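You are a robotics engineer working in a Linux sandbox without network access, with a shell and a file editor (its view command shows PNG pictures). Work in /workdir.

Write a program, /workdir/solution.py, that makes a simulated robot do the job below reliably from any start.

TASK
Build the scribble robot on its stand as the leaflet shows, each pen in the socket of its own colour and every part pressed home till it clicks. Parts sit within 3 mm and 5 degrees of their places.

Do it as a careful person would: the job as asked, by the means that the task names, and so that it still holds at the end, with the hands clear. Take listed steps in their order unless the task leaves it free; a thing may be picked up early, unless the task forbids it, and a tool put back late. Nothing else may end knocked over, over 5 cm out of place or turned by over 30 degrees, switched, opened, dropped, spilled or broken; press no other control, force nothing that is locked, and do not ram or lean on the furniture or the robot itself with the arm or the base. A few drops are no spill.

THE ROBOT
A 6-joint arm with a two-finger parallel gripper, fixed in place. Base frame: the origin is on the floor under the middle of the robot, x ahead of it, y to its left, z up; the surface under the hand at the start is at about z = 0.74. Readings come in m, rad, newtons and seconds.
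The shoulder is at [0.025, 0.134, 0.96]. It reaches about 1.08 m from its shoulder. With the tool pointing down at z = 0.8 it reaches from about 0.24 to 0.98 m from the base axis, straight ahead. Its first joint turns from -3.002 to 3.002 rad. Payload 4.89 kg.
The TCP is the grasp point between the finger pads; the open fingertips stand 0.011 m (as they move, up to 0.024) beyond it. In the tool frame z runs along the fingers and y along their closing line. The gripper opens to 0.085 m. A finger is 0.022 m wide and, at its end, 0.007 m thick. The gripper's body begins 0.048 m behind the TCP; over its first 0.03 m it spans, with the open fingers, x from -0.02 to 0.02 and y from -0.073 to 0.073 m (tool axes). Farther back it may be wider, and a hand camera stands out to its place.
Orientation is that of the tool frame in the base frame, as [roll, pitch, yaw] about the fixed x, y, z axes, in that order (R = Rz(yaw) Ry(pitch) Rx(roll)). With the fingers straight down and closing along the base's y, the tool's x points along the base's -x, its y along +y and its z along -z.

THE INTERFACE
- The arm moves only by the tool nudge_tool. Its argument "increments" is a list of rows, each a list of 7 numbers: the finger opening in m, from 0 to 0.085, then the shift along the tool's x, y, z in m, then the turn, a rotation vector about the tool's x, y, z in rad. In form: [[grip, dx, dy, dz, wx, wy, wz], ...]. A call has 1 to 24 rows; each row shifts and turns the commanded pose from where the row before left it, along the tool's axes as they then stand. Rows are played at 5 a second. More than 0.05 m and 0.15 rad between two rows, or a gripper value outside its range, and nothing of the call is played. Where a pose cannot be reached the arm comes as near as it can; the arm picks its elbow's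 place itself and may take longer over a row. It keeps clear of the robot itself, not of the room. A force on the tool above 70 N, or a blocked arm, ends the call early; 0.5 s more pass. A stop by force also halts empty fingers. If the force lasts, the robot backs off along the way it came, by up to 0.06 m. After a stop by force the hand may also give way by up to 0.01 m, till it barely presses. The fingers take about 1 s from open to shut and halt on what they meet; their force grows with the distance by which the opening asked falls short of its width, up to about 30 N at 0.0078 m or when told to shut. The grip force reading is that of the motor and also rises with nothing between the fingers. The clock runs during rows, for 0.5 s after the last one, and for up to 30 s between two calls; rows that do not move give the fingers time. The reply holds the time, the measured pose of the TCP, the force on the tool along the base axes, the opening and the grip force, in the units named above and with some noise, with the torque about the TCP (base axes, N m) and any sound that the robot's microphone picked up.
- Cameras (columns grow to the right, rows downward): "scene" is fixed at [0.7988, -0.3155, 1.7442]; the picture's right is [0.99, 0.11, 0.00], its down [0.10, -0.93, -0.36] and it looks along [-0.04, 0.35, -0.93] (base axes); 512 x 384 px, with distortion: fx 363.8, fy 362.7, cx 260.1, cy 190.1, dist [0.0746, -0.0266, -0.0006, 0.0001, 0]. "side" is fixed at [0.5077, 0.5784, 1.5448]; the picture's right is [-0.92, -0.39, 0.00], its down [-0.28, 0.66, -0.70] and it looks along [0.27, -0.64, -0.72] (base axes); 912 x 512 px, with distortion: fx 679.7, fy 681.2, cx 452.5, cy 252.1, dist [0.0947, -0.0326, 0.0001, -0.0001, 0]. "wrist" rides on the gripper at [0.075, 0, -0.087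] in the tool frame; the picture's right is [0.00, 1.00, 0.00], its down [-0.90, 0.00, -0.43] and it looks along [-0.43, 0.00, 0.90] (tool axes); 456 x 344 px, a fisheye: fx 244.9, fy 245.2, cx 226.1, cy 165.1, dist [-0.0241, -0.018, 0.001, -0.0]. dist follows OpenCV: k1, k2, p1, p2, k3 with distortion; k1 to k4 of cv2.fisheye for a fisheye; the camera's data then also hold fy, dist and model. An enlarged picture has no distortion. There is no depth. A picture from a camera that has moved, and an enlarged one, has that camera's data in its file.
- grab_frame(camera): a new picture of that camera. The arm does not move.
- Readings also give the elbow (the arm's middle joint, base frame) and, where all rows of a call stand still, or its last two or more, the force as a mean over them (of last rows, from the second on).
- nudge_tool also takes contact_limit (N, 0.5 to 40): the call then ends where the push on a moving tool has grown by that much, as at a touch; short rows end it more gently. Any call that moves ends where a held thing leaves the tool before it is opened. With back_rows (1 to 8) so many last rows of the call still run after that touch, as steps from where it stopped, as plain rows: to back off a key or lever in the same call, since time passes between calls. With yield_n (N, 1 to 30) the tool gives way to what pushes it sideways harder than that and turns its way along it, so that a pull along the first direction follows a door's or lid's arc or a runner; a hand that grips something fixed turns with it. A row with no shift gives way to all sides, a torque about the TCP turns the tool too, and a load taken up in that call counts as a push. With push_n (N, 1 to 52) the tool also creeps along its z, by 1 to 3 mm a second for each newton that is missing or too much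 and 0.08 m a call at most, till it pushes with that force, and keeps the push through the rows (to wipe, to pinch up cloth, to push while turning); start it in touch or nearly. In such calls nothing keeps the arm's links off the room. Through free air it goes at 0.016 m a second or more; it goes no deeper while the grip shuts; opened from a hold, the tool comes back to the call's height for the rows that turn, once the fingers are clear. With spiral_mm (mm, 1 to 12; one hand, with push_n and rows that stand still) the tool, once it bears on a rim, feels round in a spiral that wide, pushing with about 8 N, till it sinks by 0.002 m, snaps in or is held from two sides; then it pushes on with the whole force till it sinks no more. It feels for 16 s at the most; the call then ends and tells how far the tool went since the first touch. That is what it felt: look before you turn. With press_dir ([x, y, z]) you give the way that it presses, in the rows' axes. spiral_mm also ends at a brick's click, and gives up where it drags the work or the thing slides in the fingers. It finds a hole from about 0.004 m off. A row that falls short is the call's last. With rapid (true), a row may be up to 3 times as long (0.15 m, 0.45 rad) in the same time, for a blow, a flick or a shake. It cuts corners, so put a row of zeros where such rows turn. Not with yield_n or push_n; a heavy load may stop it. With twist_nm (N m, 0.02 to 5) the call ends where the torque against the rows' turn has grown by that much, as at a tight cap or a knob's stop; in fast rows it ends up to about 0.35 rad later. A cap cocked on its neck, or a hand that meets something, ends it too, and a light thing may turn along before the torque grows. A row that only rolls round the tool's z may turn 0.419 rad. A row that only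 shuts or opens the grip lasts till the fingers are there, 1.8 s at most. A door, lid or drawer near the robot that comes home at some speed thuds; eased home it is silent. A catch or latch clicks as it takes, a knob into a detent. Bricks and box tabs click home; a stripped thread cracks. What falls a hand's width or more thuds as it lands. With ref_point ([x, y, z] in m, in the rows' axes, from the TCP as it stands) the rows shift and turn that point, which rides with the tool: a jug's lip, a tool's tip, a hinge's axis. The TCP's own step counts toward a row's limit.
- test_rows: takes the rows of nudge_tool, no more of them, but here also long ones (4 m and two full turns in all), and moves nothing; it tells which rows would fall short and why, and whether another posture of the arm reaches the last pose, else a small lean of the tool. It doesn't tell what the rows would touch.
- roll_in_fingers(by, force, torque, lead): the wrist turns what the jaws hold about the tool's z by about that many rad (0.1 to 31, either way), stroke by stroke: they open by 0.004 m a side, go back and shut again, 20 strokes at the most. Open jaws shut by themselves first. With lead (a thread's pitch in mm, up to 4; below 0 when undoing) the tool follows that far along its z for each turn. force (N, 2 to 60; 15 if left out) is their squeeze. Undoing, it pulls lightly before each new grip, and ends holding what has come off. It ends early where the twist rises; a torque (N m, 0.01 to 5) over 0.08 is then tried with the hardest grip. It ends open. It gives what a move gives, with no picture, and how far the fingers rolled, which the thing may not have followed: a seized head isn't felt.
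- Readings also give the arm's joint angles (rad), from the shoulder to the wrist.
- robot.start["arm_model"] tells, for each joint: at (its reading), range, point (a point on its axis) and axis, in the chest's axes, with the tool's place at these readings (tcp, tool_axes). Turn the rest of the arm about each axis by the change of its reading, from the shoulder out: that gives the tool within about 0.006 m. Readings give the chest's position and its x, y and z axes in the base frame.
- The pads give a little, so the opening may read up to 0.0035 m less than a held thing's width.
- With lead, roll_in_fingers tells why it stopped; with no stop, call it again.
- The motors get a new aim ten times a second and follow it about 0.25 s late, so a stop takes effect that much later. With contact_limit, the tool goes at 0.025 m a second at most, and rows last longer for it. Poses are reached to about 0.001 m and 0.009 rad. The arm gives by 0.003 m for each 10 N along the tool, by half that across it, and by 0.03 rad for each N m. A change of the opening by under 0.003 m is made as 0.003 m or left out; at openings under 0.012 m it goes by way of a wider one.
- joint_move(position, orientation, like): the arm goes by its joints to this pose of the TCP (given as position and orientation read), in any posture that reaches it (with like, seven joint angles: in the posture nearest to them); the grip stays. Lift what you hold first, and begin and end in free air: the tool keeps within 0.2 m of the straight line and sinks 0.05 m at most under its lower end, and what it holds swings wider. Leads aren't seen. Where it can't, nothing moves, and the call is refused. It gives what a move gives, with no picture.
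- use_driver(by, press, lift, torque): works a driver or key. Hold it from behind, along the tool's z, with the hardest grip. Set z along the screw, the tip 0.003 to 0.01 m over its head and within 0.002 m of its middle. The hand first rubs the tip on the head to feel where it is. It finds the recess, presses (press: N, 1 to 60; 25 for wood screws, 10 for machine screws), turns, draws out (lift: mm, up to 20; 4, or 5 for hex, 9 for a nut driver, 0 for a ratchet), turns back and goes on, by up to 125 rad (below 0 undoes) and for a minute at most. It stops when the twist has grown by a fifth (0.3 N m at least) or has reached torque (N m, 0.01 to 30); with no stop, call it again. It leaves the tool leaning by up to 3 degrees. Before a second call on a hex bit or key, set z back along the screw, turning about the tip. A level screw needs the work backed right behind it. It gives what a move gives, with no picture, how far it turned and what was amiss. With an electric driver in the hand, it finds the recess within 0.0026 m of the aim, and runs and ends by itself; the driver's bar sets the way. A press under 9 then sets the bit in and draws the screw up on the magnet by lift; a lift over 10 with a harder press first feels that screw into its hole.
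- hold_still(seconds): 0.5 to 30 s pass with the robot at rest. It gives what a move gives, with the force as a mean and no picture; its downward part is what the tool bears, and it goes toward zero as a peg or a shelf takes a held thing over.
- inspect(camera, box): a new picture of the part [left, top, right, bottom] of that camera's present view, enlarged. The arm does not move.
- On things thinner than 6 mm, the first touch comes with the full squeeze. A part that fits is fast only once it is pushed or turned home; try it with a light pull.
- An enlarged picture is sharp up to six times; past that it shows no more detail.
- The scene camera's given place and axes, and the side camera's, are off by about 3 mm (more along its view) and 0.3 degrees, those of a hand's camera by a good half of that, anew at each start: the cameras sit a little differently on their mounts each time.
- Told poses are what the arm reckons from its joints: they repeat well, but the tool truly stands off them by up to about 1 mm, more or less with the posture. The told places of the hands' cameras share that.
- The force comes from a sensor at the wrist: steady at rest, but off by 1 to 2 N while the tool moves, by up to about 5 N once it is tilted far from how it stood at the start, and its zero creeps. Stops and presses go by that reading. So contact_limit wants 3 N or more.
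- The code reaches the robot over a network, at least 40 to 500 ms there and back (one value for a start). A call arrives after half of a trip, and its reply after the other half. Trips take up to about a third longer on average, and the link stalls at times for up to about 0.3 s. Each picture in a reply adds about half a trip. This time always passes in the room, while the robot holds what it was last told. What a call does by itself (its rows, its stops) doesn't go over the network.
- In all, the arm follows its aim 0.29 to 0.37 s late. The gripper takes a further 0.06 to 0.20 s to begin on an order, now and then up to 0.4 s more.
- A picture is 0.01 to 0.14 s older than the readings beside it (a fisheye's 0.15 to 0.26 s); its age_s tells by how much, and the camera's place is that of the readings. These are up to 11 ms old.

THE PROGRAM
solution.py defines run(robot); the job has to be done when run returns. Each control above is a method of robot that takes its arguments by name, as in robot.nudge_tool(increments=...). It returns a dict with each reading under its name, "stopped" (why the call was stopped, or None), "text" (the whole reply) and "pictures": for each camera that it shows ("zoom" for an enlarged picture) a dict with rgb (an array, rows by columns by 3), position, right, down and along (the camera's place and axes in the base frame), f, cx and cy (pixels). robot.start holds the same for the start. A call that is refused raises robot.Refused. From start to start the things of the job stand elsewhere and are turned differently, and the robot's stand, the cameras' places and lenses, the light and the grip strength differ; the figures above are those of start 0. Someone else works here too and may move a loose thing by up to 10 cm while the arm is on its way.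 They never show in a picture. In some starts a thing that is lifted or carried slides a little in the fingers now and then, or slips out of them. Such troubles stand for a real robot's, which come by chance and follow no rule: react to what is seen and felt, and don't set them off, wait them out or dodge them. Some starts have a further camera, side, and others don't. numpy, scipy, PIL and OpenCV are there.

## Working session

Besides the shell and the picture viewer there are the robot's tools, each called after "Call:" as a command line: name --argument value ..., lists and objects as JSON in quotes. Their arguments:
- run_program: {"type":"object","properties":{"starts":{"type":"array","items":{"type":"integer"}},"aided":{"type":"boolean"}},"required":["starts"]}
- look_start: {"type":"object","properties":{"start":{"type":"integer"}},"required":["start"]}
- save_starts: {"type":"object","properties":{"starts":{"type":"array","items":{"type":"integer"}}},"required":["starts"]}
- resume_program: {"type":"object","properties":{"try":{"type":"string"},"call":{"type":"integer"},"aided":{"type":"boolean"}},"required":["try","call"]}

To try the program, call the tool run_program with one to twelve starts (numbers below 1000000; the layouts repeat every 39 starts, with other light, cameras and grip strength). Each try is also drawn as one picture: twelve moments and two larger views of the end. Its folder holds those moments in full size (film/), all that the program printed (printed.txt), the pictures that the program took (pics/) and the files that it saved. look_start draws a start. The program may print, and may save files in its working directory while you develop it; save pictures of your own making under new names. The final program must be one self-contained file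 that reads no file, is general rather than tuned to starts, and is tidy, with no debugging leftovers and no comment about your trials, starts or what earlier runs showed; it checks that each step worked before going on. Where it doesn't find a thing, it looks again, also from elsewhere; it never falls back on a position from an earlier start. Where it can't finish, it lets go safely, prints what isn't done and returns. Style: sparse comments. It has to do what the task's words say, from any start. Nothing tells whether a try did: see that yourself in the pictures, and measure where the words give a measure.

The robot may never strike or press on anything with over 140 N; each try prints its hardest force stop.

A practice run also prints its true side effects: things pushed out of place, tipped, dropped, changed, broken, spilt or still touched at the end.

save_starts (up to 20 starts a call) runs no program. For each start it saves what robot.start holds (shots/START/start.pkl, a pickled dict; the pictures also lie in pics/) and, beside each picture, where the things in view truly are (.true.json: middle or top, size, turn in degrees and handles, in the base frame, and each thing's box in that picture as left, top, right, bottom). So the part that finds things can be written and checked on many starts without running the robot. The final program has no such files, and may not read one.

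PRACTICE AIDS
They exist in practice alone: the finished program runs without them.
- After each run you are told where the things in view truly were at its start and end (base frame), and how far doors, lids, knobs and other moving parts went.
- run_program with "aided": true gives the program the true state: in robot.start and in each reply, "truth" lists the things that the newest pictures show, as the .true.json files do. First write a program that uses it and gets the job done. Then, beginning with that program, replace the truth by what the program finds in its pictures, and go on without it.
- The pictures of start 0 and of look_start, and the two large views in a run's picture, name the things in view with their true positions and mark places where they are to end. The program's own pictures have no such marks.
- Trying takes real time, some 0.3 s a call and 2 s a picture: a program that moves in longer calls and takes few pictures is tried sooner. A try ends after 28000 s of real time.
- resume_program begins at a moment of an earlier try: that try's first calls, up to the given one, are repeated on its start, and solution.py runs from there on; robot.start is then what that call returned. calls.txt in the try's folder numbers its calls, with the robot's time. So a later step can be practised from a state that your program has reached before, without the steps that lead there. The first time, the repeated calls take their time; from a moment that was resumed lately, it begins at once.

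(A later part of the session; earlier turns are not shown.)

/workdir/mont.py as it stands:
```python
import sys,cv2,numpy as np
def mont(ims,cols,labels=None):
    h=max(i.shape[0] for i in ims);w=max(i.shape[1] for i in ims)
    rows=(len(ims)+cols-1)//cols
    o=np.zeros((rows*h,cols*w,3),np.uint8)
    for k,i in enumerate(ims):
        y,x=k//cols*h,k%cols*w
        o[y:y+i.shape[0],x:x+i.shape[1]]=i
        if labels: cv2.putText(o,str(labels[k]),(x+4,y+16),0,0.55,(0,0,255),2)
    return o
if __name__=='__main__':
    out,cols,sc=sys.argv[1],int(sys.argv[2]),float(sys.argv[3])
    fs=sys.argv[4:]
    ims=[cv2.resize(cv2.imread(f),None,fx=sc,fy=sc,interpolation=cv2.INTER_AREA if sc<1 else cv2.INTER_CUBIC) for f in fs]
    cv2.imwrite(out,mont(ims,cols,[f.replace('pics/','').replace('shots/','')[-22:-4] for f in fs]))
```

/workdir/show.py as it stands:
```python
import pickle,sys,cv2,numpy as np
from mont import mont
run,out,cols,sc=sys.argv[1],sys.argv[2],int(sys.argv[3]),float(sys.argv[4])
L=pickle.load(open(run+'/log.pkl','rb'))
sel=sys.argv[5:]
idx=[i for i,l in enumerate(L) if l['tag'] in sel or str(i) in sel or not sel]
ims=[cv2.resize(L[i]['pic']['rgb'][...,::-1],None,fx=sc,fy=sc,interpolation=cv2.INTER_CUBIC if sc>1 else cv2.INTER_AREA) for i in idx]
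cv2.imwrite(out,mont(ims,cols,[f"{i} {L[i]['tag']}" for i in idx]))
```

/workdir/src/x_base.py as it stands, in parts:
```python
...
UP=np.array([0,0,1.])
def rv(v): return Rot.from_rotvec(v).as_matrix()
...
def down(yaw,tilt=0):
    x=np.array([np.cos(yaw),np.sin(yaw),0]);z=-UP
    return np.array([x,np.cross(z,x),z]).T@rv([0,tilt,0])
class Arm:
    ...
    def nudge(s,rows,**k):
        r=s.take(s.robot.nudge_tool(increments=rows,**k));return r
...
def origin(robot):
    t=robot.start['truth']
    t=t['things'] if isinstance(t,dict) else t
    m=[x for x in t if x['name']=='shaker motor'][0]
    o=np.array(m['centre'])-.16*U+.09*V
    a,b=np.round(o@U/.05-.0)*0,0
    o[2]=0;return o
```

Call:
run_program --starts '[24]' --aided true

```text
start 24: the program ran to its end; ended at 76 s after 92 calls; force stops 0; side effects: none; picture: runs/006_start24/film.png
truly, at the start (base frame, m): red felt pen middle [0.524, 0.198, 0.819], turned -45.0 degrees; blue felt pen middle [0.439, 0.113, 0.819], turned -45.0 degrees; green felt pen middle [0.566, 0.24, 0.819], turned -45.0 degrees; purple felt pen middle [0.481, 0.155, 0.819], turned -45.0 degrees; shaker motor middle [0.728, -0.17, 0.782], turned -45.0 degrees; off-centre weight middle [0.784, -0.226, 0.781], turned -45.0 degrees; teal block battery middle [0.795, -0.11, 0.789], turned -45.0 degrees; plug-in switch middle [0.852, -0.159, 0.78], turned -45.0 degrees; plug-in lamp middle [0.513, 0.074, 0.783], turned -45.0 degrees; plug-in lamp middle [0.562, 0.124, 0.783], turned -45.0 degrees; round deck middle [0.679, 0.007, 0.829], turned -45.0 degrees; scribble robot board middle [0.672, 0.0, 0.782], turned -45.0 degrees
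truly, at the end (base frame, m): red felt pen middle [0.524, 0.198, 0.819], turned -45.0 degrees; blue felt pen middle [0.439, 0.113, 0.819], turned -45.0 degrees; green felt pen middle [0.566, 0.24, 0.819], turned -45.0 degrees; purple felt pen middle [0.481, 0.155, 0.819], turned -45.0 degrees; shaker motor middle [0.728, -0.17, 0.782], turned -45.0 degrees; off-centre weight middle [0.784, -0.226, 0.781], turned -45.0 degrees; teal block battery middle [0.795, -0.11, 0.789], turned -45.0 degrees; plug-in switch middle [0.852, -0.159, 0.78], turned -45.0 degrees; plug-in lamp middle [0.513, 0.074, 0.783], turned -45.0 degrees; plug-in lamp middle [0.562, 0.124, 0.783], turned -45.0 degrees; round deck middle [0.679, 0.007, 0.829], turned -45.0 degrees; scribble robot board middle [0.672, 0.0, 0.782], turned -45.0 degrees; scribble robot leaflet middle [0.935, 0.142, 0.873], turned -48.0 degrees
.1, 0.4, 0.0] M [-0.07, 0.01, 0.01] gap 0.0 24.4 None ['mean force: [0.17, 0.34, -0.01]']
jaws | t 75.0 p [0.6779 0.0063 0.9199] F [0.2, 0.7, -0.3] M [-0.1, 0.04, 0.0] gap 0.03 0.0 None ['mean force: [0.14, 0.36, -0.01]']
{'stopped': None, 'text': 'would fall short: row 1 (row 1: joint 3 at its end (1 is at the shoulder); short by 0.146 m and 0.0 rad; no clear posture reaches the last pose from here)', 'would fall short': 'row 1 (row 1: joint 3 at its end (1 is at the shoulder); short by 0.146 m and 0.0 rad; no clear posture reaches the last pose from here)', 'truth': [{'name': 'red felt pen', 'centre': [0.524, 0.198, 0.819], 'size': [0.016, 0.016, 0.108], 'yaw': -45.0, 'tilt': 1, 'foot_top_z': [0.765, 0.873]}, {'name': 'blue felt pen', 'centre': [0.439, 0.113, 0.819], 'size': [0.016, 0.016, 0.108], 'yaw': -45.0, 'tilt': 0, 'foot_top_z': [0.765, 0.873]}, {'name': 'green felt pen',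 'centre': [0.566, 0.24, 0.819], 'size': [0.016, 0.016, 0.108], 'yaw': -45.0, 'tilt': 1, 'foot_top_z': [0.765, 0.873]}, {'name': 'purple felt pen', 'centre': [0.481, 0.155, 0.819], 'size': [0.016, 0.016, 0.108], 'yaw': -45.0, 'tilt': 0, 'foot_top_z': [0.765, 0.873]}, {'name': 'shaker motor', 'centre': [0.728, -0.17, 0.782], 'size': [0.02, 0.015, 0.034], 'yaw': -45.0, 'tilt': 0, 'foot_top_z': [0.765, 0.799]}, {'name': 'off-centre weight', 'centre': [0.784, -0.226, 0.781], 'size': [0.03, 0.013, 0.012], 'yaw': -45.0, 'tilt': 0, 'foot_top_z': [0.775, 0.787]}, {'name': 'teal block battery', 'centre': [0.795, -0.11, 0.789], 'size': [0.026, 0.017, 0.048], 'yaw': -45.0, 'tilt': 0, 'foot_top_z': [0.765, 0.813]}, {'name': 'plug-in switch', 'centre': [0.852, -0.159, 0.78], 'size': [0.026, 0.016, 0.027], 'yaw': -45.0, 'tilt': 0, 'foot_top_z': [0.766, 0.793]}, {'name': 'plug-in lamp', 'centre': [0.513, 0.074, 0.783], 'size': [0.014, 0.014, 0.032], 'yaw': -45.0, 'tilt': 0, 'foot_top_z': [0.766, 0.799]}, {'name': 'plug-in lamp', 'centre': [0.562, 0.124, 0.783], 'size': [0.014, 0.014, 0.032], 'yaw': -45.0, 'tilt': 0, 'foot_top_z': [0.766, 0.799]}, {'name': 'round deck', 'centre': [0.679, 0.007, 0.829], 'size': [0.15, 0.15, 0.03], 'yaw': -45.0, 'tilt': 0, 'foot_top_z': [0.814, 0.844]}, {'name': 'scribble robot board', 'centre': [0.672, 0.0, 0.782], 'size': [0.6, 0.29, 0.084], 'yaw': -45.0, 'tilt': 0, 'foot_top_z': [0.74, 0.824]}, {'name': 'scribble robot leaflet', 'centre': [0.935, 0.142, 0.873], 'size': [0.42, 0.193, 0.265], 'yaw': -48.0, 'tilt': 0, 'foot_top_z': [0.74, 1.005]}], 'pictures': {}}
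```

```bash
cd /workdir; cut -c1-190 runs/006_start24/printed.txt; python3 show.py runs/006_start24 v/a.png 3 0.75 0 1 2 3 4 5 12 13 14
```

```text
[0.6785 0.0068 0.    ]
go err [-0.3025 -0.7767 -0.4   ] [-0.0016  0.005   0.0012] | t 2.5 p [0.6782 0.006  0.9996] F [-0.2, 0.6, -0.1] M [-0.08, -0.04, 0.01] gap 0.0852 0.0 None []
   mount [ 0.0747  0.     -0.0867] [-0.4294 -0.0003  0.9031] [0.6257 0.0585 1.0867] 0.171 ['stopped', 'text', '6.95 times; it has an f, cx and cy of its own', 'truth', 'pictures']
hold [-0.5025 -0.4767 -0.3   ] [-0.0016  0.005   0.0002] | t 3.9 p [0.678  0.0063 0.9997] F [0.1, 0.3, -0.5] M [-0.04, 0.0, 0.01] gap 0.0852 0.2 None ['mean force: [-0.1, 0.41, -0.21]']
   mount [ 0.0745 -0.     -0.0867] [-0.4299 -0.0004  0.9028] [0.6255 0.0586 1.0868] 0.165 ['stopped', 'text', '6.95 times; it has an f, cx and cy of its own', 'truth', 'pictures']
hold [-0.5025 -0.4767 -0.3   ] [-0.0016  0.005   0.0002] | t 5.3 p [0.678  0.0063 0.9997] F [-0.2, 0.4, -0.3] M [-0.05, -0.04, 0.01] gap 0.0852 0.1 None ['mean force: [-0.08, 0.44, -0.19]']
   mount [ 0.0745 -0.     -0.0867] [-0.4299 -0.0004  0.9029] [0.6255 0.0586 1.0868] 0.18 ['stopped', 'text', '6.95 times; it has an f, cx and cy of its own', 'truth', 'pictures']
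zero [-0.5025 -0.4767 -0.3   ] [-0.0016  0.005   0.0002] | t 6.5 p [0.678  0.0063 0.9997] F [0.0, 0.2, -0.3] M [-0.03, -0.01, 0.01] gap 0.0852 0.1 None ['mean force: [-0.1, 0.46, -0.2]']
zero [-0.5025 -0.4767 -0.3   ] [-0.0016  0.005   0.0002] | t 7.5 p [0.678  0.0063 0.9997] F [0.0, 0.5, -0.1] M [-0.07, -0.01, 0.02] gap 0.0852 0.2 None ['mean force: [-0.07, 0.45, -0.2]']
go err [ 0.8975 -0.0767 -0.3   ] [ 0.0036 -0.007   0.0002] | t 8.4 p [0.6794 0.0067 0.9997] F [0.5, 0.2, -0.2] M [-0.03, 0.07, 0.01] gap 0.0852 0.1 None []
go err [-0.1025  0.6233  0.6   ] [-0.0016  0.005   0.0002] | t 9.4 p [0.6784 0.0074 1.0006] F [0.4, 0.7, -0.2] M [-0.09, 0.04, 0.01] gap 0.0852 0.0 None []
go err [-0.5025 -0.4767 -0.4   ] [-0.0046 -0.003   0.0022] | t 10.3 p [0.678  0.0063 0.9996] F [0.2, 0.1, -0.3] M [-0.02, 0.02, 0.01] gap 0.0852 0.0 None []
   mount [ 0.0746 -0.0001 -0.0869] [-0.4303  0.0006  0.9027] [0.6248 0.059  1.0863] 0.174 ['stopped', 'text', '6.95 times; it has an f, cx and cy of its own', 'truth', 'pictures']
go err [-0.3025 -0.2767  0.5   ] [0.0066 0.002  0.0002] | t 11.7 p [0.6782 0.0065 0.9205] F [0.2, 0.4, -0.7] M [-0.07, 0.03, 0.02] gap 0.0852 0.1 None []
   mount [ 0.0743  0.0003 -0.0869] [-0.4302  0.0002  0.9028] [0.6264 0.0596 1.0075] 0.169 ['stopped', 'text', '6.95 times; it has an f, cx and cy of its own', 'truth', 'pictures']
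hold [ 0.1975 -0.0767  0.4   ] [0.0046 0.     0.0002] | t 13.1 p [0.6787 0.0067 0.9204] F [0.1, 0.3, -0.1] M [-0.04, 0.02, 0.0] gap 0.0852 0.0 None ['mean force: [0.03, 0.25, -0.49]']
   mount [ 0.0745  0.0001 -0.0872] [-0.429  -0.0011  0.9033] [0.6264 0.0597 1.0076] 0.173 ['stopped', 'text', '6.95 times; it has an f, cx and cy of its own', 'truth', 'pictures']
hold [ 0.1975 -0.0767  0.3   ] [0.0046 0.002  0.0002] | t 14.5 p [0.6787 0.0067 0.9203] F [0.0, 0.4, -0.4] M [-0.05, 0.0, 0.01] gap 0.0852 0.1 None ['mean force: [0.02, 0.28, -0.45]']
   mount [ 0.0746  0.0001 -0.0872] [-0.4307 -0.0011  0.9026] [0.6264 0.0597 1.0076] 0.168 ['stopped', 'text', '6.95 times; it has an f, cx and cy of its own', 'truth', 'pictures']
zero [ 0.1975 -0.0767  0.3   ] [0.0046 0.002  0.0002] | t 15.7 p [0.6787 0.0067 0.9203] F [0.0, 0.1, -0.5] M [-0.02, 0.0, 0.02] gap 0.0852 0.0 None ['mean force: [0.0, 0.28, -0.46]']
zero [ 0.0975 -0.0767  0.3   ] [0.0046 0.002  0.0002] | t 16.7 p [0.6786 0.0067 0.9203] F [0.0, 0.3, -0.2] M [-0.04, 0.01, 0.01] gap 0.0852 0.1 None ['mean force: [0.03, 0.27, -0.47]']
go err [ 0.1975 -0.0767  0.3   ] [0.0046 0.     0.0002] | t 17.6 p [0.6787 0.0067 0.9203] F [-0.1, 0.2, -0.5] M [-0.04, -0.01, 0.01] gap 0.0852 0.1 None []
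go err [ 0.0975  0.2233 -0.4   ] [-0.0056 -0.005   0.0022] | t 18.6 p [0.6786 0.007  0.9196] F [-0.4, 0.0, -0.6] M [-0.01, -0.06, 0.01] gap 0.0852 0.0 None []
go err [-0.3025  0.1233  0.3   ] [-0.0036  0.003   0.0012] | t 19.5 p [0.6782 0.0069 0.9203] F [-0.5, 0.1, -0.3] M [-0.02, -0.09, 0.0] gap 0.0852 0.0 None []
   mount [ 0.0745  0.0001 -0.087 ] [-0.4288 -0.0008  0.9033] [0.6256 0.0593 1.0075] 0.162 ['stopped', 'text', '6.95 times; it has an f, cx and cy of its own', 'truth', 'pictures']
go err [ 0.2868 -0.566   0.    ] [ 0.0046  0.002  -0.0088] | t 21.1 p [ 0.7495 -0.0645  0.92  ] F [-0.1, 0.7, 0.4] M [-0.11, -0.04, 0.02] gap 0.0852 0.0 None []
   mount [ 0.0745  0.0003 -0.0866] [-0.4302 -0.0011  0.9027] [ 0.697  -0.0119  1.0067] 0.181 ['stopped', 'text', '6.95 times; it has an f, cx and cy of its own', 'truth', 'pictures']
hold [ 0.1868 -0.366  -0.3   ] [ 0.0046 -0.     -0.0088] | t 22.5 p [ 0.7494 -0.0643  0.9197] F [-0.4, 0.2, 0.5] M [-0.04, -0.06, 0.0] gap 0.0852 0.1 None ['mean force: [-0.35, 0.27, 0.42]']
   mount [ 0.0745  0.0004 -0.0871] [-0.4298 -0.0009  0.9029] [ 0.6968 -0.0115  1.0068] 0.165 ['stopped', 'text', '6.95 times; it has an f, cx and cy of its own', 'truth', 'pictures']
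hold [ 0.1868 -0.366  -0.3   ] [ 0.0046 -0.     -0.0088] | t 23.9 p [ 0.7494 -0.0643  0.9197] F [-0.5, 0.1, 0.6] M [-0.02, -0.08, 0.0] gap 0.0852 0.1 None ['mean force: [-0.35, 0.26, 0.43]']
   mount [ 0.0745  0.0004 -0.087 ] [-0.4297 -0.0008  0.9029] [ 0.6968 -0.0115  1.0067] 0.183 ['stopped', 'text', '6.95 times; it has an f, cx and cy of its own', 'truth', 'pictures']
zero [ 0.1868 -0.366  -0.3   ] [ 0.0046 -0.     -0.0088] | t 25.0 p [ 0.7494 -0.0643  0.9197] F [-0.3, 0.4, 0.5] M [-0.07, -0.04, 0.0] gap 0.0852 0.1 None ['mean force: [-0.36, 0.29, 0.41]']
zero [ 0.1868 -0.366  -0.3   ] [ 0.0046 -0.     -0.0088] | t 26.0 p [ 0.7494 -0.0643  0.9197] F [-0.3, 0.3, 0.3] M [-0.04, -0.04, 0.0] gap 0.0852 0.0 None ['mean force: [-0.33, 0.26, 0.41]']
go err [ 0.1868 -0.366  -0.3   ] [0.0056 0.     0.0022] | t 27.0 p [ 0.7494 -0.0643  0.9197] F [-0.5, 0.1, 0.0] M [-0.02, -0.08, 0.01] gap 0.0852 0.1 None []
go err [-0.2132  1.334   0.9   ] [-0.0036  0.001   0.0002] | t 27.9 p [ 0.749  -0.0626  0.9209] F [0.3, 0.0, 0.2] M [-0.01, 0.03, 0.01] gap 0.0852 0.0 None []
go err [ 0.2868 -0.466  -0.2   ] [-0.0036  0.003   0.0002] | t 28.9 p [ 0.7495 -0.0644  0.9198] F [-0.1, -0.2, 0.0] M [0.02, -0.03, 0.01] gap 0.0852 0.0 None []
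   mount [ 0.0744  0.0002 -0.087 ] [-0.4299 -0.0008  0.9029] [ 0.697 -0.012  1.007] 0.187 ['stopped', 'text', '6.95 times; it has an f, cx and cy of its own', 'truth', 'pictures']
go err [ 13.1975 -17.3767  -0.9   ] [ 0.0978  0.0081 -0.6443] | t 35.0 p [ 0.6917 -0.0106  0.9191] F [-0.1, 1.1, -0.4] M [-0.17, -0.03, -0.01] gap 0.0852 0.1 None ['out of reach, approached 
   mount [ 0.0756  0.0005 -0.0868] [-0.4313 -0.0011  0.9023] [ 0.7415 -0.0083  1.0229] 0.182 ['stopped', 'text', '6.95 times; it has an f, cx and cy of its own', 'truth', 'pictures']
hold [ 13.2975 -17.3767  -0.8   ] [ 0.0978  0.0081 -0.6443] | t 36.4 p [ 0.6918 -0.0106  0.9192] F [-0.2, 0.9, -0.4] M [-0.14, -0.03, 0.0] gap 0.0852 0.1 None ['mean force: [-0.08, 0.96, -0.
   mount [ 0.0755  0.0005 -0.0867] [-0.4313 -0.001   0.9022] [ 0.7415 -0.0083  1.0229] 0.176 ['stopped', 'text', '6.95 times; it has an f, cx and cy of its own', 'truth', 'pictures']
hold [ 13.2975 -17.3767  -0.8   ] [ 0.0978  0.0081 -0.6443] | t 37.8 p [ 0.6918 -0.0106  0.9192] F [0.0, 1.0, -0.2] M [-0.15, -0.01, 0.0] gap 0.0852 0.1 None ['mean force: [-0.06, 0.96, -0.5
   mount [ 0.0755  0.0005 -0.0867] [-0.4313 -0.0011  0.9021] [ 0.7415 -0.0083  1.0229] 0.171 ['stopped', 'text', '6.95 times; it has an f, cx and cy of its own', 'truth', 'pictures']
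zero [ 13.1975 -17.3767  -0.8   ] [ 0.0978  0.0081 -0.6443] | t 39.0 p [ 0.6917 -0.0106  0.9192] F [-0.3, 0.9, -0.6] M [-0.15, -0.06, 0.0] gap 0.0852 0.1 None ['mean force: [-0.07, 0.96, -0.
zero [ 13.2975 -17.3767  -0.8   ] [ 0.0978  0.0081 -0.6443] | t 39.9 p [ 0.6918 -0.0106  0.9192] F [-0.3, 1.0, -0.5] M [-0.17, -0.05, 0.0] gap 0.0852 0.0 None ['mean force: [-0.07, 0.98, -0.
go err [ 13.1975 -17.3767  -0.9   ] [ 0.1042  0.0075 -0.6335] | t 40.9 p [ 0.6917 -0.0106  0.9191] F [0.0, 1.1, -0.4] M [-0.17, -0.02, -0.01] gap 0.0852 0.0 None ['out of reach, approached a
go err [ 12.5975 -18.2767  -0.8   ] [ 0.1042  0.0075 -0.6335] | t 41.8 p [ 0.6911 -0.0115  0.9192] F [-0.4, 0.8, -0.6] M [-0.14, -0.07, 0.0] gap 0.0852 0.2 None ['out of reach, approached as
go err [ 12.1975 -19.1767  -0.8   ] [ 0.1042  0.0075 -0.6335] | t 42.8 p [ 0.6907 -0.0124  0.9192] F [-0.3, 0.7, -0.3] M [-0.13, -0.05, 0.01] gap 0.0852 0.1 None ['out of reach, approached a
   mount [ 0.0757  0.0005 -0.0865] [-0.4313 -0.0005  0.9022] [ 0.7402 -0.0114  1.0229] 0.188 ['stopped', 'text', '6.95 times; it has an f, cx and cy of its own', 'truth', 'pictures']
go err [-0.3025 -0.0767 -0.4   ] [-0.0016  0.004  -0.0028] | t 47.8 p [0.6782 0.0067 0.9196] F [0.1, 0.0, -0.5] M [0.0, 0.01, 0.01] gap 0.0852 0.2 None []
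small [-0.0706 -0.0708 -0.0004] [-0.    -0.     0.001] | t 48.7 p [0.6782 0.0066 0.9196] F [0.2, 0.2, -0.3] M [-0.03, 0.02, 0.0] gap 0.0852 0.1 None []
small [ 0.0004  0.0002 -0.1   ] [0. 0. 0.] | t 49.7 p [0.6782 0.0066 0.9197] F [0.1, 0.2, -0.4] M [-0.02, 0.01, 0.0] gap 0.0852 0.1 None []
small [-0.0004 -0.0002  0.1   ] [0. 0. 0.] | t 50.6 p [0.6782 0.0066 0.9196] F [0.3, 0.4, -0.6] M [-0.05, 0.02, 0.0] gap 0.0852 0.1 None []
small [ 1.2033  0.2149 -0.3948] [0. 0. 0.] | t 51.6 p [0.6775 0.0076 0.92  ] F [0.0, 0.1, -0.5] M [-0.01, -0.01, 0.0] gap 0.0852 0.0 None []
small [0. 0. 0.] [0. 0. 0.] | t 52.6 p [0.6775 0.0076 0.92  ] F [0.2, 0.4, -0.1] M [-0.05, 0.02, 0.0] gap 0.0852 0.1 None []
small [0. 0. 0.] [0. 0. 0.] | t 53.5 p [0.6775 0.0076 0.92  ] F [0.1, 0.2, -0.3] M [-0.01, 0.01, 0.0] gap 0.0852 0.0 None []
small [0. 0. 0.] [0. 0. 0.] | t 54.5 p [0.6775 0.0076 0.92  ] F [0.0, 0.2, -0.3] M [-0.02, -0.01, 0.0] gap 0.0852 0.0 None []
small [0. 0. 0.] [0. 0. 0.] | t 55.5 p [0.6775 0.0076 0.92  ] F [0.5, 0.2, 0.0] M [-0.01, 0.06, 0.0] gap 0.0852 0.0 None []
small [0. 0. 0.] [0. 0. 0.] | t 56.4 p [0.6775 0.0076 0.92  ] F [0.2, 0.1, 0.0] M [0.0, 0.02, 0.0] gap 0.0852 0.1 None []
small [0. 0. 0.] [0. 0. 0.] | t 57.4 p [0.6775 0.0076 0.92  ] F [0.4, 0.2, -0.4] M [-0.02, 0.05, 0.0] gap 0.0852 0.1 None []
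small [0. 0. 0.] [0. 0. 0.] | t 58.3 p [0.6775 0.0076 0.92  ] F [0.4, 0.1, -0.4] M [-0.01, 0.04, 0.0] gap 0.0852 0.0 None []
small [0. 0. 0.] [0. 0. 0.] | t 59.3 p [0.6775 0.0076 0.92  ] F [-0.2, 0.5, -0.4] M [-0.07, -0.04, 0.0] gap 0.0852 0.2 None []
small [0. 0. 0.] [0. 0. 0.] | t 60.2 p [0.6775 0.0076 0.92  ] F [0.3, 0.2, -0.2] M [-0.01, 0.04, 0.0] gap 0.0852 0.1 None []
small [-1.2017 -0.6389  0.1942] [0. 0. 0.] | t 61.2 p [0.6779 0.0063 0.9198] F [0.1, 0.3, 0.0] M [-0.05, 0.02, 0.01] gap 0.0852 0.0 None []
small [ 0.0004  0.0002 -0.1   ] [0. 0. 0.] | t 62.1 p [0.6779 0.0063 0.9199] F [0.3, 0.2, 0.0] M [-0.03, 0.04, 0.01] gap 0.0852 0.0 None []
small [0. 0. 0.] [0. 0. 0.] | t 63.1 p [0.6779 0.0063 0.9199] F [0.3, 0.3, 0.0] M [-0.04, 0.04, 0.01] gap 0.0852 0.0 None []
jaws | t 64.9 p [0.6779 0.0063 0.9199] F [0.1, 0.4, 0.0] M [-0.06, 0.02, 0.01] gap 0.0396 0.0 None ['mean force: [0.17, 0.35, 0.0]']
jaws | t 66.9 p [0.6779 0.0063 0.9199] F [-0.1, 0.6, -0.1] M [-0.09, -0.02, 0.01] gap 0.0296 0.1 None ['mean force: [0.17, 0.36, 0.0]']
jaws | t 69.0 p [0.6779 0.0063 0.9199] F [0.1, 0.1, -0.1] M [-0.02, 0.01, 0.01] gap 0.0196 0.2 None ['mean force: [0.17, 0.35, 0.03]']
jaws | t 70.9 p [0.6779 0.0063 0.9199] F [0.2, 0.7, -0.1] M [-0.1, 0.02, 0.0] gap 0.0116 0.0 None ['mean force: [0.18, 0.38, 0.01]']
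jaws | t 72.7 p [0.6779 0.0063 0.9199] F [0.1, 0.4, 0.0] M [-0.07, 0.01, 0.01] gap 0.0 24.4 None ['mean force: [0.17, 0.34, -0.01]']
jaws | t 75.0 p [0.6779 0.0063 0.9199] F [0.2, 0.7, -0.3] M [-0.1, 0.04, 0.0] gap 0.03 0.0 None ['mean force: [0.14, 0.36, -0.01]']
{'stopped': None, 'text': 'would fall short: row 1 (row 1: joint 3 at its end (1 is at the shoulder); short by 0.146 m and 0.0 rad; no clear posture reaches the last pose from here)', 'would
```

View /workdir/v/a.png

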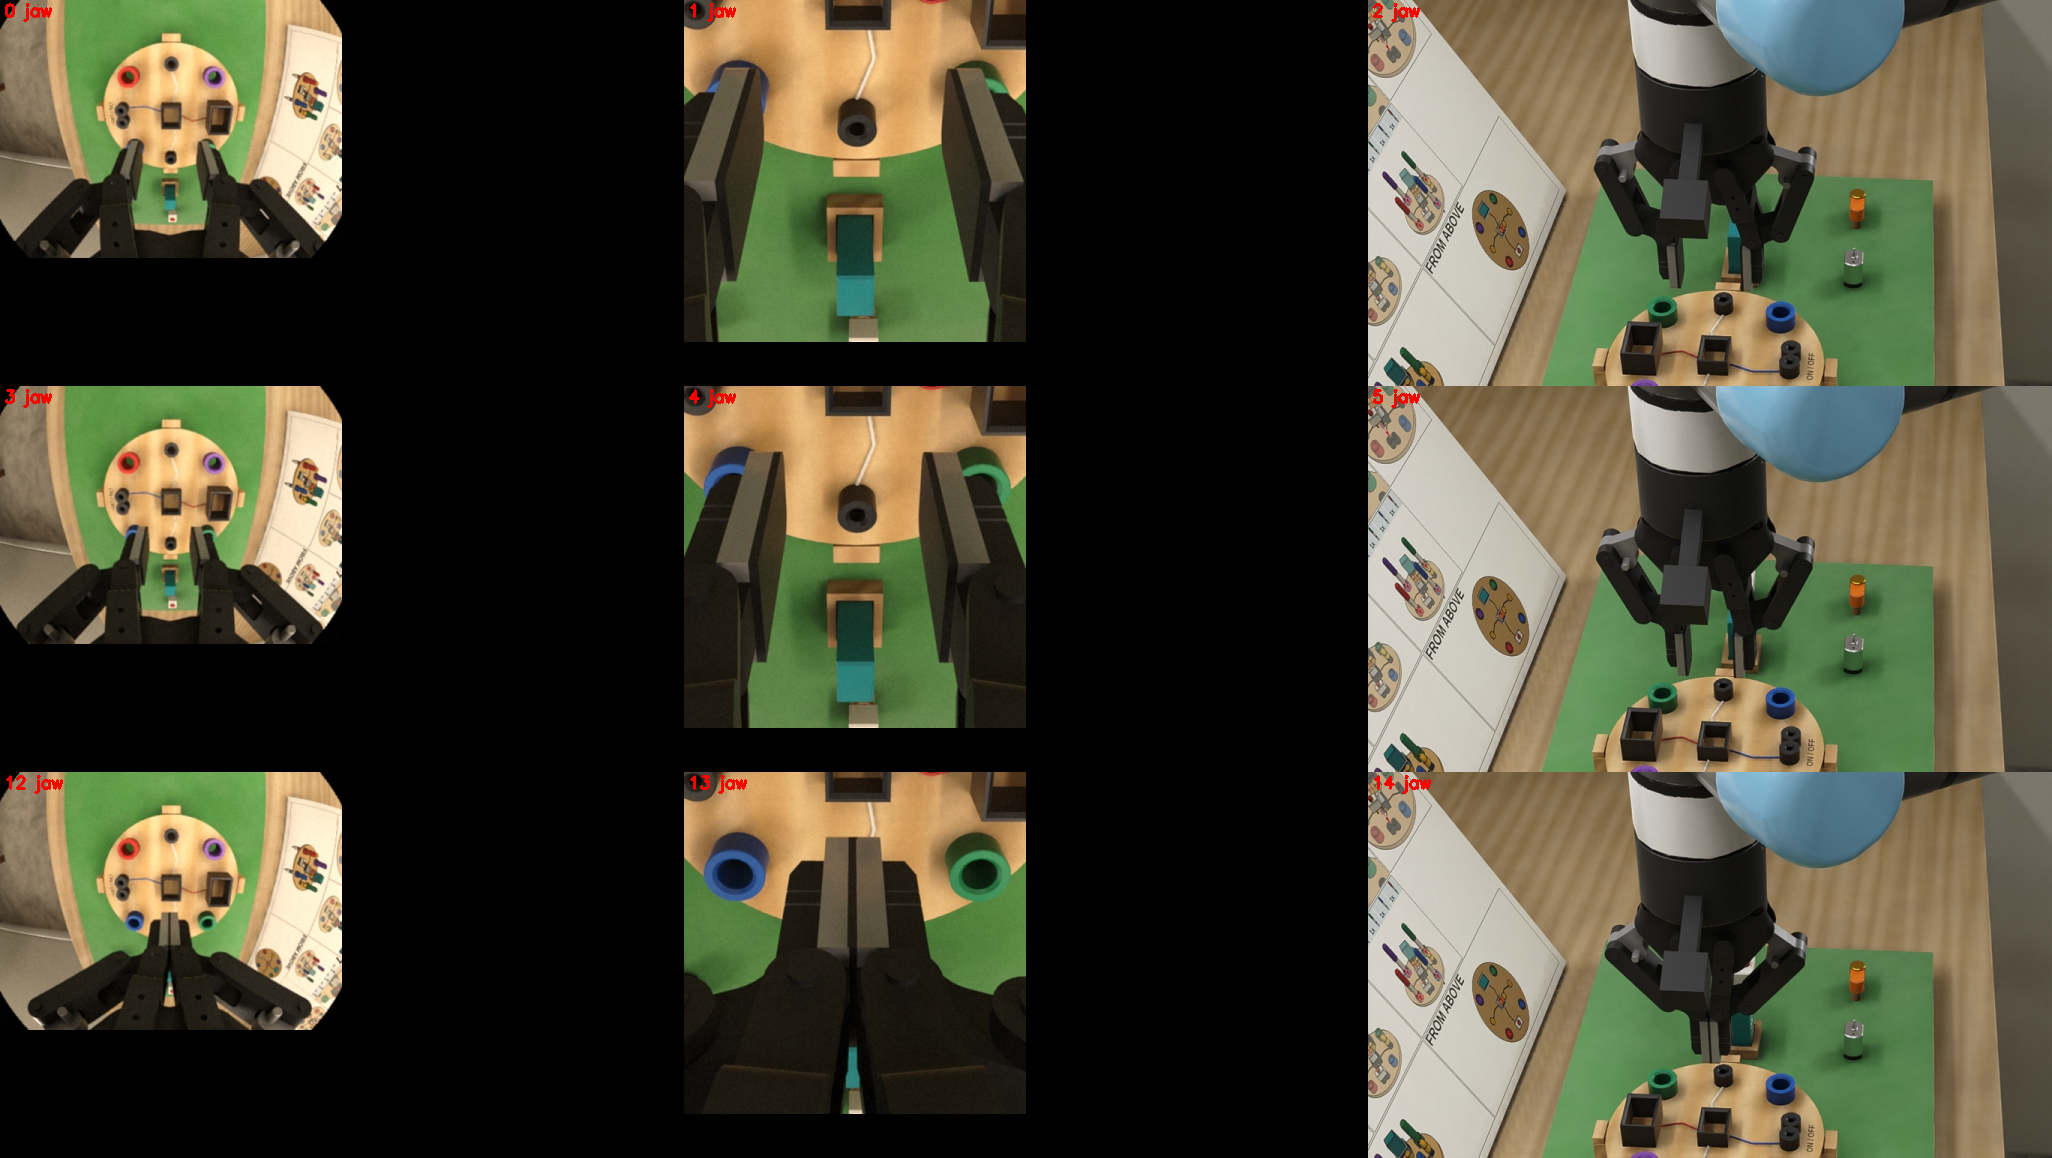

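```bash
cd /workdir; cat > src/e3.py <<'E'
def run(robot):
    a=Arm(robot);o=origin(robot)
    B=lambda u,v,z:o+u*U+v*V+z*UP
    c=[a.p.copy(),a.R.copy()]
    def to(p,R,n=None,tag='',zero=0,**k):
        w=Rot.from_matrix(c[1].T@R).as_rotvec();d=p-c[0]
        n=n or int(max(1,np.ceil(np.linalg.norm(d)/.04),np.ceil(np.linalg.norm(w)/.13)))
        a.nudge([[.085,*((c[1]@rv(w*i/n)).T@d/n).tolist(),*(w/n).tolist()] for i in range(n)]+[[.085,0,0,0,0,0,0]]*zero,**k)
        c[:]=p,R
        print(tag,'cmd',np.round(p*1000,2),'got',np.round(a.p*1000,1),'err',np.round((a.p-p)*1000,1),np.round(Rot.from_matrix(a.R@R.T).as_rotvec()*1000,0),a.r['orientation'],a.r['joint angles'])
    R=down(YAW+np.pi);P=np.array([.68,.0,.95])
    to(P,R)
    for i in list(range(1,17))+list(range(15,-1,-1)): to(P+[.00025*i,0,0],R,tag='x')
    for i in list(range(1,11))+list(range(9,-1,-1)): to(P,R@rv([0,.003*i,0]),tag='ry')
    rng=np.random.default_rng(0)
    for i in range(8):
        d=rng.normal(size=3);d*=.01/np.linalg.norm(d)
        to(P+d,R,tag='away');to(P,R,tag='back',zero=2*(i%2))
    for i in range(4):
        to(P+[.00025*i,0,.01],R,tag='up');to(P+[.00025*i,0,0],R,tag='down',contact_limit=5)
E
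cat src/x_base.py src/e3.py > solution.py
```

```text
(no output)
```

Call:
run_program --starts '[24]' --aided true

```text
start 24: the program ran to its end; ended at 77 s after 78 calls; force stops 0; side effects: none; picture: runs/007_start24/film.png
truly, at the start (base frame, m): red felt pen middle [0.524, 0.198, 0.819], turned -45.0 degrees; blue felt pen middle [0.439, 0.113, 0.819], turned -45.0 degrees; green felt pen middle [0.566, 0.24, 0.819], turned -45.0 degrees; purple felt pen middle [0.481, 0.155, 0.819], turned -45.0 degrees; shaker motor middle [0.728, -0.17, 0.782], turned -45.0 degrees; off-centre weight middle [0.784, -0.226, 0.781], turned -45.0 degrees; teal block battery middle [0.795, -0.11, 0.789], turned -45.0 degrees; plug-in switch middle [0.852, -0.159, 0.78], turned -45.0 degrees; plug-in lamp middle [0.513, 0.074, 0.783], turned -45.0 degrees; plug-in lamp middle [0.562, 0.124, 0.783], turned -45.0 degrees; round deck middle [0.679, 0.007, 0.829], turned -45.0 degrees; scribble robot board middle [0.672, 0.0, 0.782], turned -45.0 degrees
truly, at the end (base frame, m): red felt pen middle [0.524, 0.198, 0.819], turned -45.0 degrees; blue felt pen middle [0.439, 0.113, 0.819], turned -45.0 degrees; green felt pen middle [0.566, 0.24, 0.819], turned -45.0 degrees; purple felt pen middle [0.481, 0.155, 0.819], turned -45.0 degrees; shaker motor middle [0.728, -0.17, 0.782], turned -45.0 degrees; off-centre weight middle [0.784, -0.226, 0.781], turned -45.0 degrees; teal block battery middle [0.795, -0.11, 0.789], turned -45.0 degrees; plug-in switch middle [0.852, -0.159, 0.78], turned -45.0 degrees; plug-in lamp middle [0.513, 0.074, 0.783], turned -45.0 degrees; plug-in lamp middle [0.562, 0.124, 0.783], turned -45.0 degrees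; round deck middle [0.679, 0.007, 0.829], turned -45.0 degrees; scribble robot board middle [0.672, 0.0, 0.782], turned -45.0 degrees; scribble robot leaflet middle [0.935, 0.142, 0.873], turned -48.0 degrees
.569]
away cmd [671.22  -0.83 945.29] got [671.1  -1.3 945.3] err [-0.1 -0.5  0. ] [ 3. -3. -2.] [3.138, 0.0, 2.354] [-0.225, 0.344, 0.0, 1.682, 2.03, 1.567, 0.562]
back cmd [680.   0. 950.] got [680.    0.3 950.1] err [0.  0.3 0.1] [ 1. -1. -2.] [3.14, 0.0, 2.354] [-0.218, 0.36, 0.0, 1.648, 2.009, 1.569, 0.569]
away cmd [672.42  -5.64 946.72] got [672.5  -5.6 946.7] err [ 0.1  0.  -0. ] [ 3. -3. -2.] [3.138, 0.0, 2.354] [-0.23, 0.346, 0.0, 1.677, 2.026, 1.567, 0.555]
back cmd [680.   0. 950.] got [679.7  -0.2 949.7] err [-0.3 -0.2 -0.3] [ 3. -3. -2.] [3.138, 0.0, 2.354] [-0.22, 0.36, 0.0, 1.649, 2.011, 1.569, 0.567]
away cmd [683.65   9.24 948.86] got [683.6   9.  949. ] err [-0.  -0.2  0.1] [ 1. -1. -2.] [3.14, 0.0, 2.354] [-0.202, 0.368, 0.0, 1.637, 2.009, 1.569, 0.583]
back cmd [680.   0. 950.] got [679.8   0.  950.2] err [-0.2  0.   0.2] [ 3. -3. -2.] [3.138, 0.0, 2.354] [-0.22, 0.36, 0.0, 1.649, 2.011, 1.567, 0.567]
away cmd [688.76  -4.26 952.25] got [688.4  -4.5 952.1] err [-0.4 -0.2 -0.2] [ 3. -3. -2.] [3.138, 0.0, 2.354] [-0.223, 0.377, 0.0, 1.618, 1.995, 1.569, 0.564]
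back cmd [680.   0. 950.] got [680.   -0.1 950.2] err [ 0.  -0.1  0.2] [ 3. -3. -2.] [3.138, 0.0, 2.354] [-0.218, 0.36, 0.0, 1.648, 2.009, 1.569, 0.569]
up cmd [680.   0. 960.] got [679.8   0.1 959.6] err [-0.2  0.1 -0.4] [ 3. -3. -2.] [3.138, 0.0, 2.354] [-0.218, 0.351, 0.0, 1.634, 1.988, 1.569, 0.569]
down cmd [680.   0. 950.] got [680.   -0.  950.4] err [ 0.  -0.   0.4] [ 3. -3. -2.] [3.138, 0.0, 2.354] [-0.218, 0.36, 0.0, 1.648, 2.009, 1.569, 0.569]
up cmd [680.25   0.   960.  ] got [679.9   0.1 959.9] err [-0.4  0.1 -0.1] [ 3. -3. -2.] [3.138, 0.0, 2.354] [-0.218, 0.349, 0.0, 1.635, 1.986, 1.569, 0.569]
down cmd [680.25   0.   950.  ] got [679.9   0.1 950.2] err [-0.4  0.1  0.2] [ 3. -3. -2.] [3.138, 0.0, 2.354] [-0.218, 0.36, 0.0, 1.648, 2.009, 1.569, 0.569]
up cmd [680.5   0.  960. ] got [680.1   0.3 959.9] err [-0.4  0.3 -0.1] [ 3. -3. -2.] [3.138, 0.0, 2.354] [-0.218, 0.349, 0.0, 1.635, 1.986, 1.569, 0.569]
down cmd [680.5   0.  950. ] got [680.2   0.1 950.5] err [-0.3  0.1  0.5] [ 3. -3. -2.] [3.138, 0.0, 2.354] [-0.218, 0.36, 0.0, 1.646, 2.007, 1.569, 0.569]
up cmd [680.75   0.   960.  ] got [680.5  -0.1 959.9] err [-0.3 -0.1 -0.1] [ 3. -3. -2.] [3.138, 0.0, 2.354] [-0.218, 0.351, 0.0, 1.632, 1.986, 1.569, 0.569]
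down cmd [680.75   0.   950.  ] got [680.5  -0.1 950.1] err [-0.3 -0.1  0.1] [ 3. -3. -2.] [3.138, 0.0, 2.354] [-0.218, 0.361, 0.0, 1.646, 2.009, 1.569, 0.569]
```

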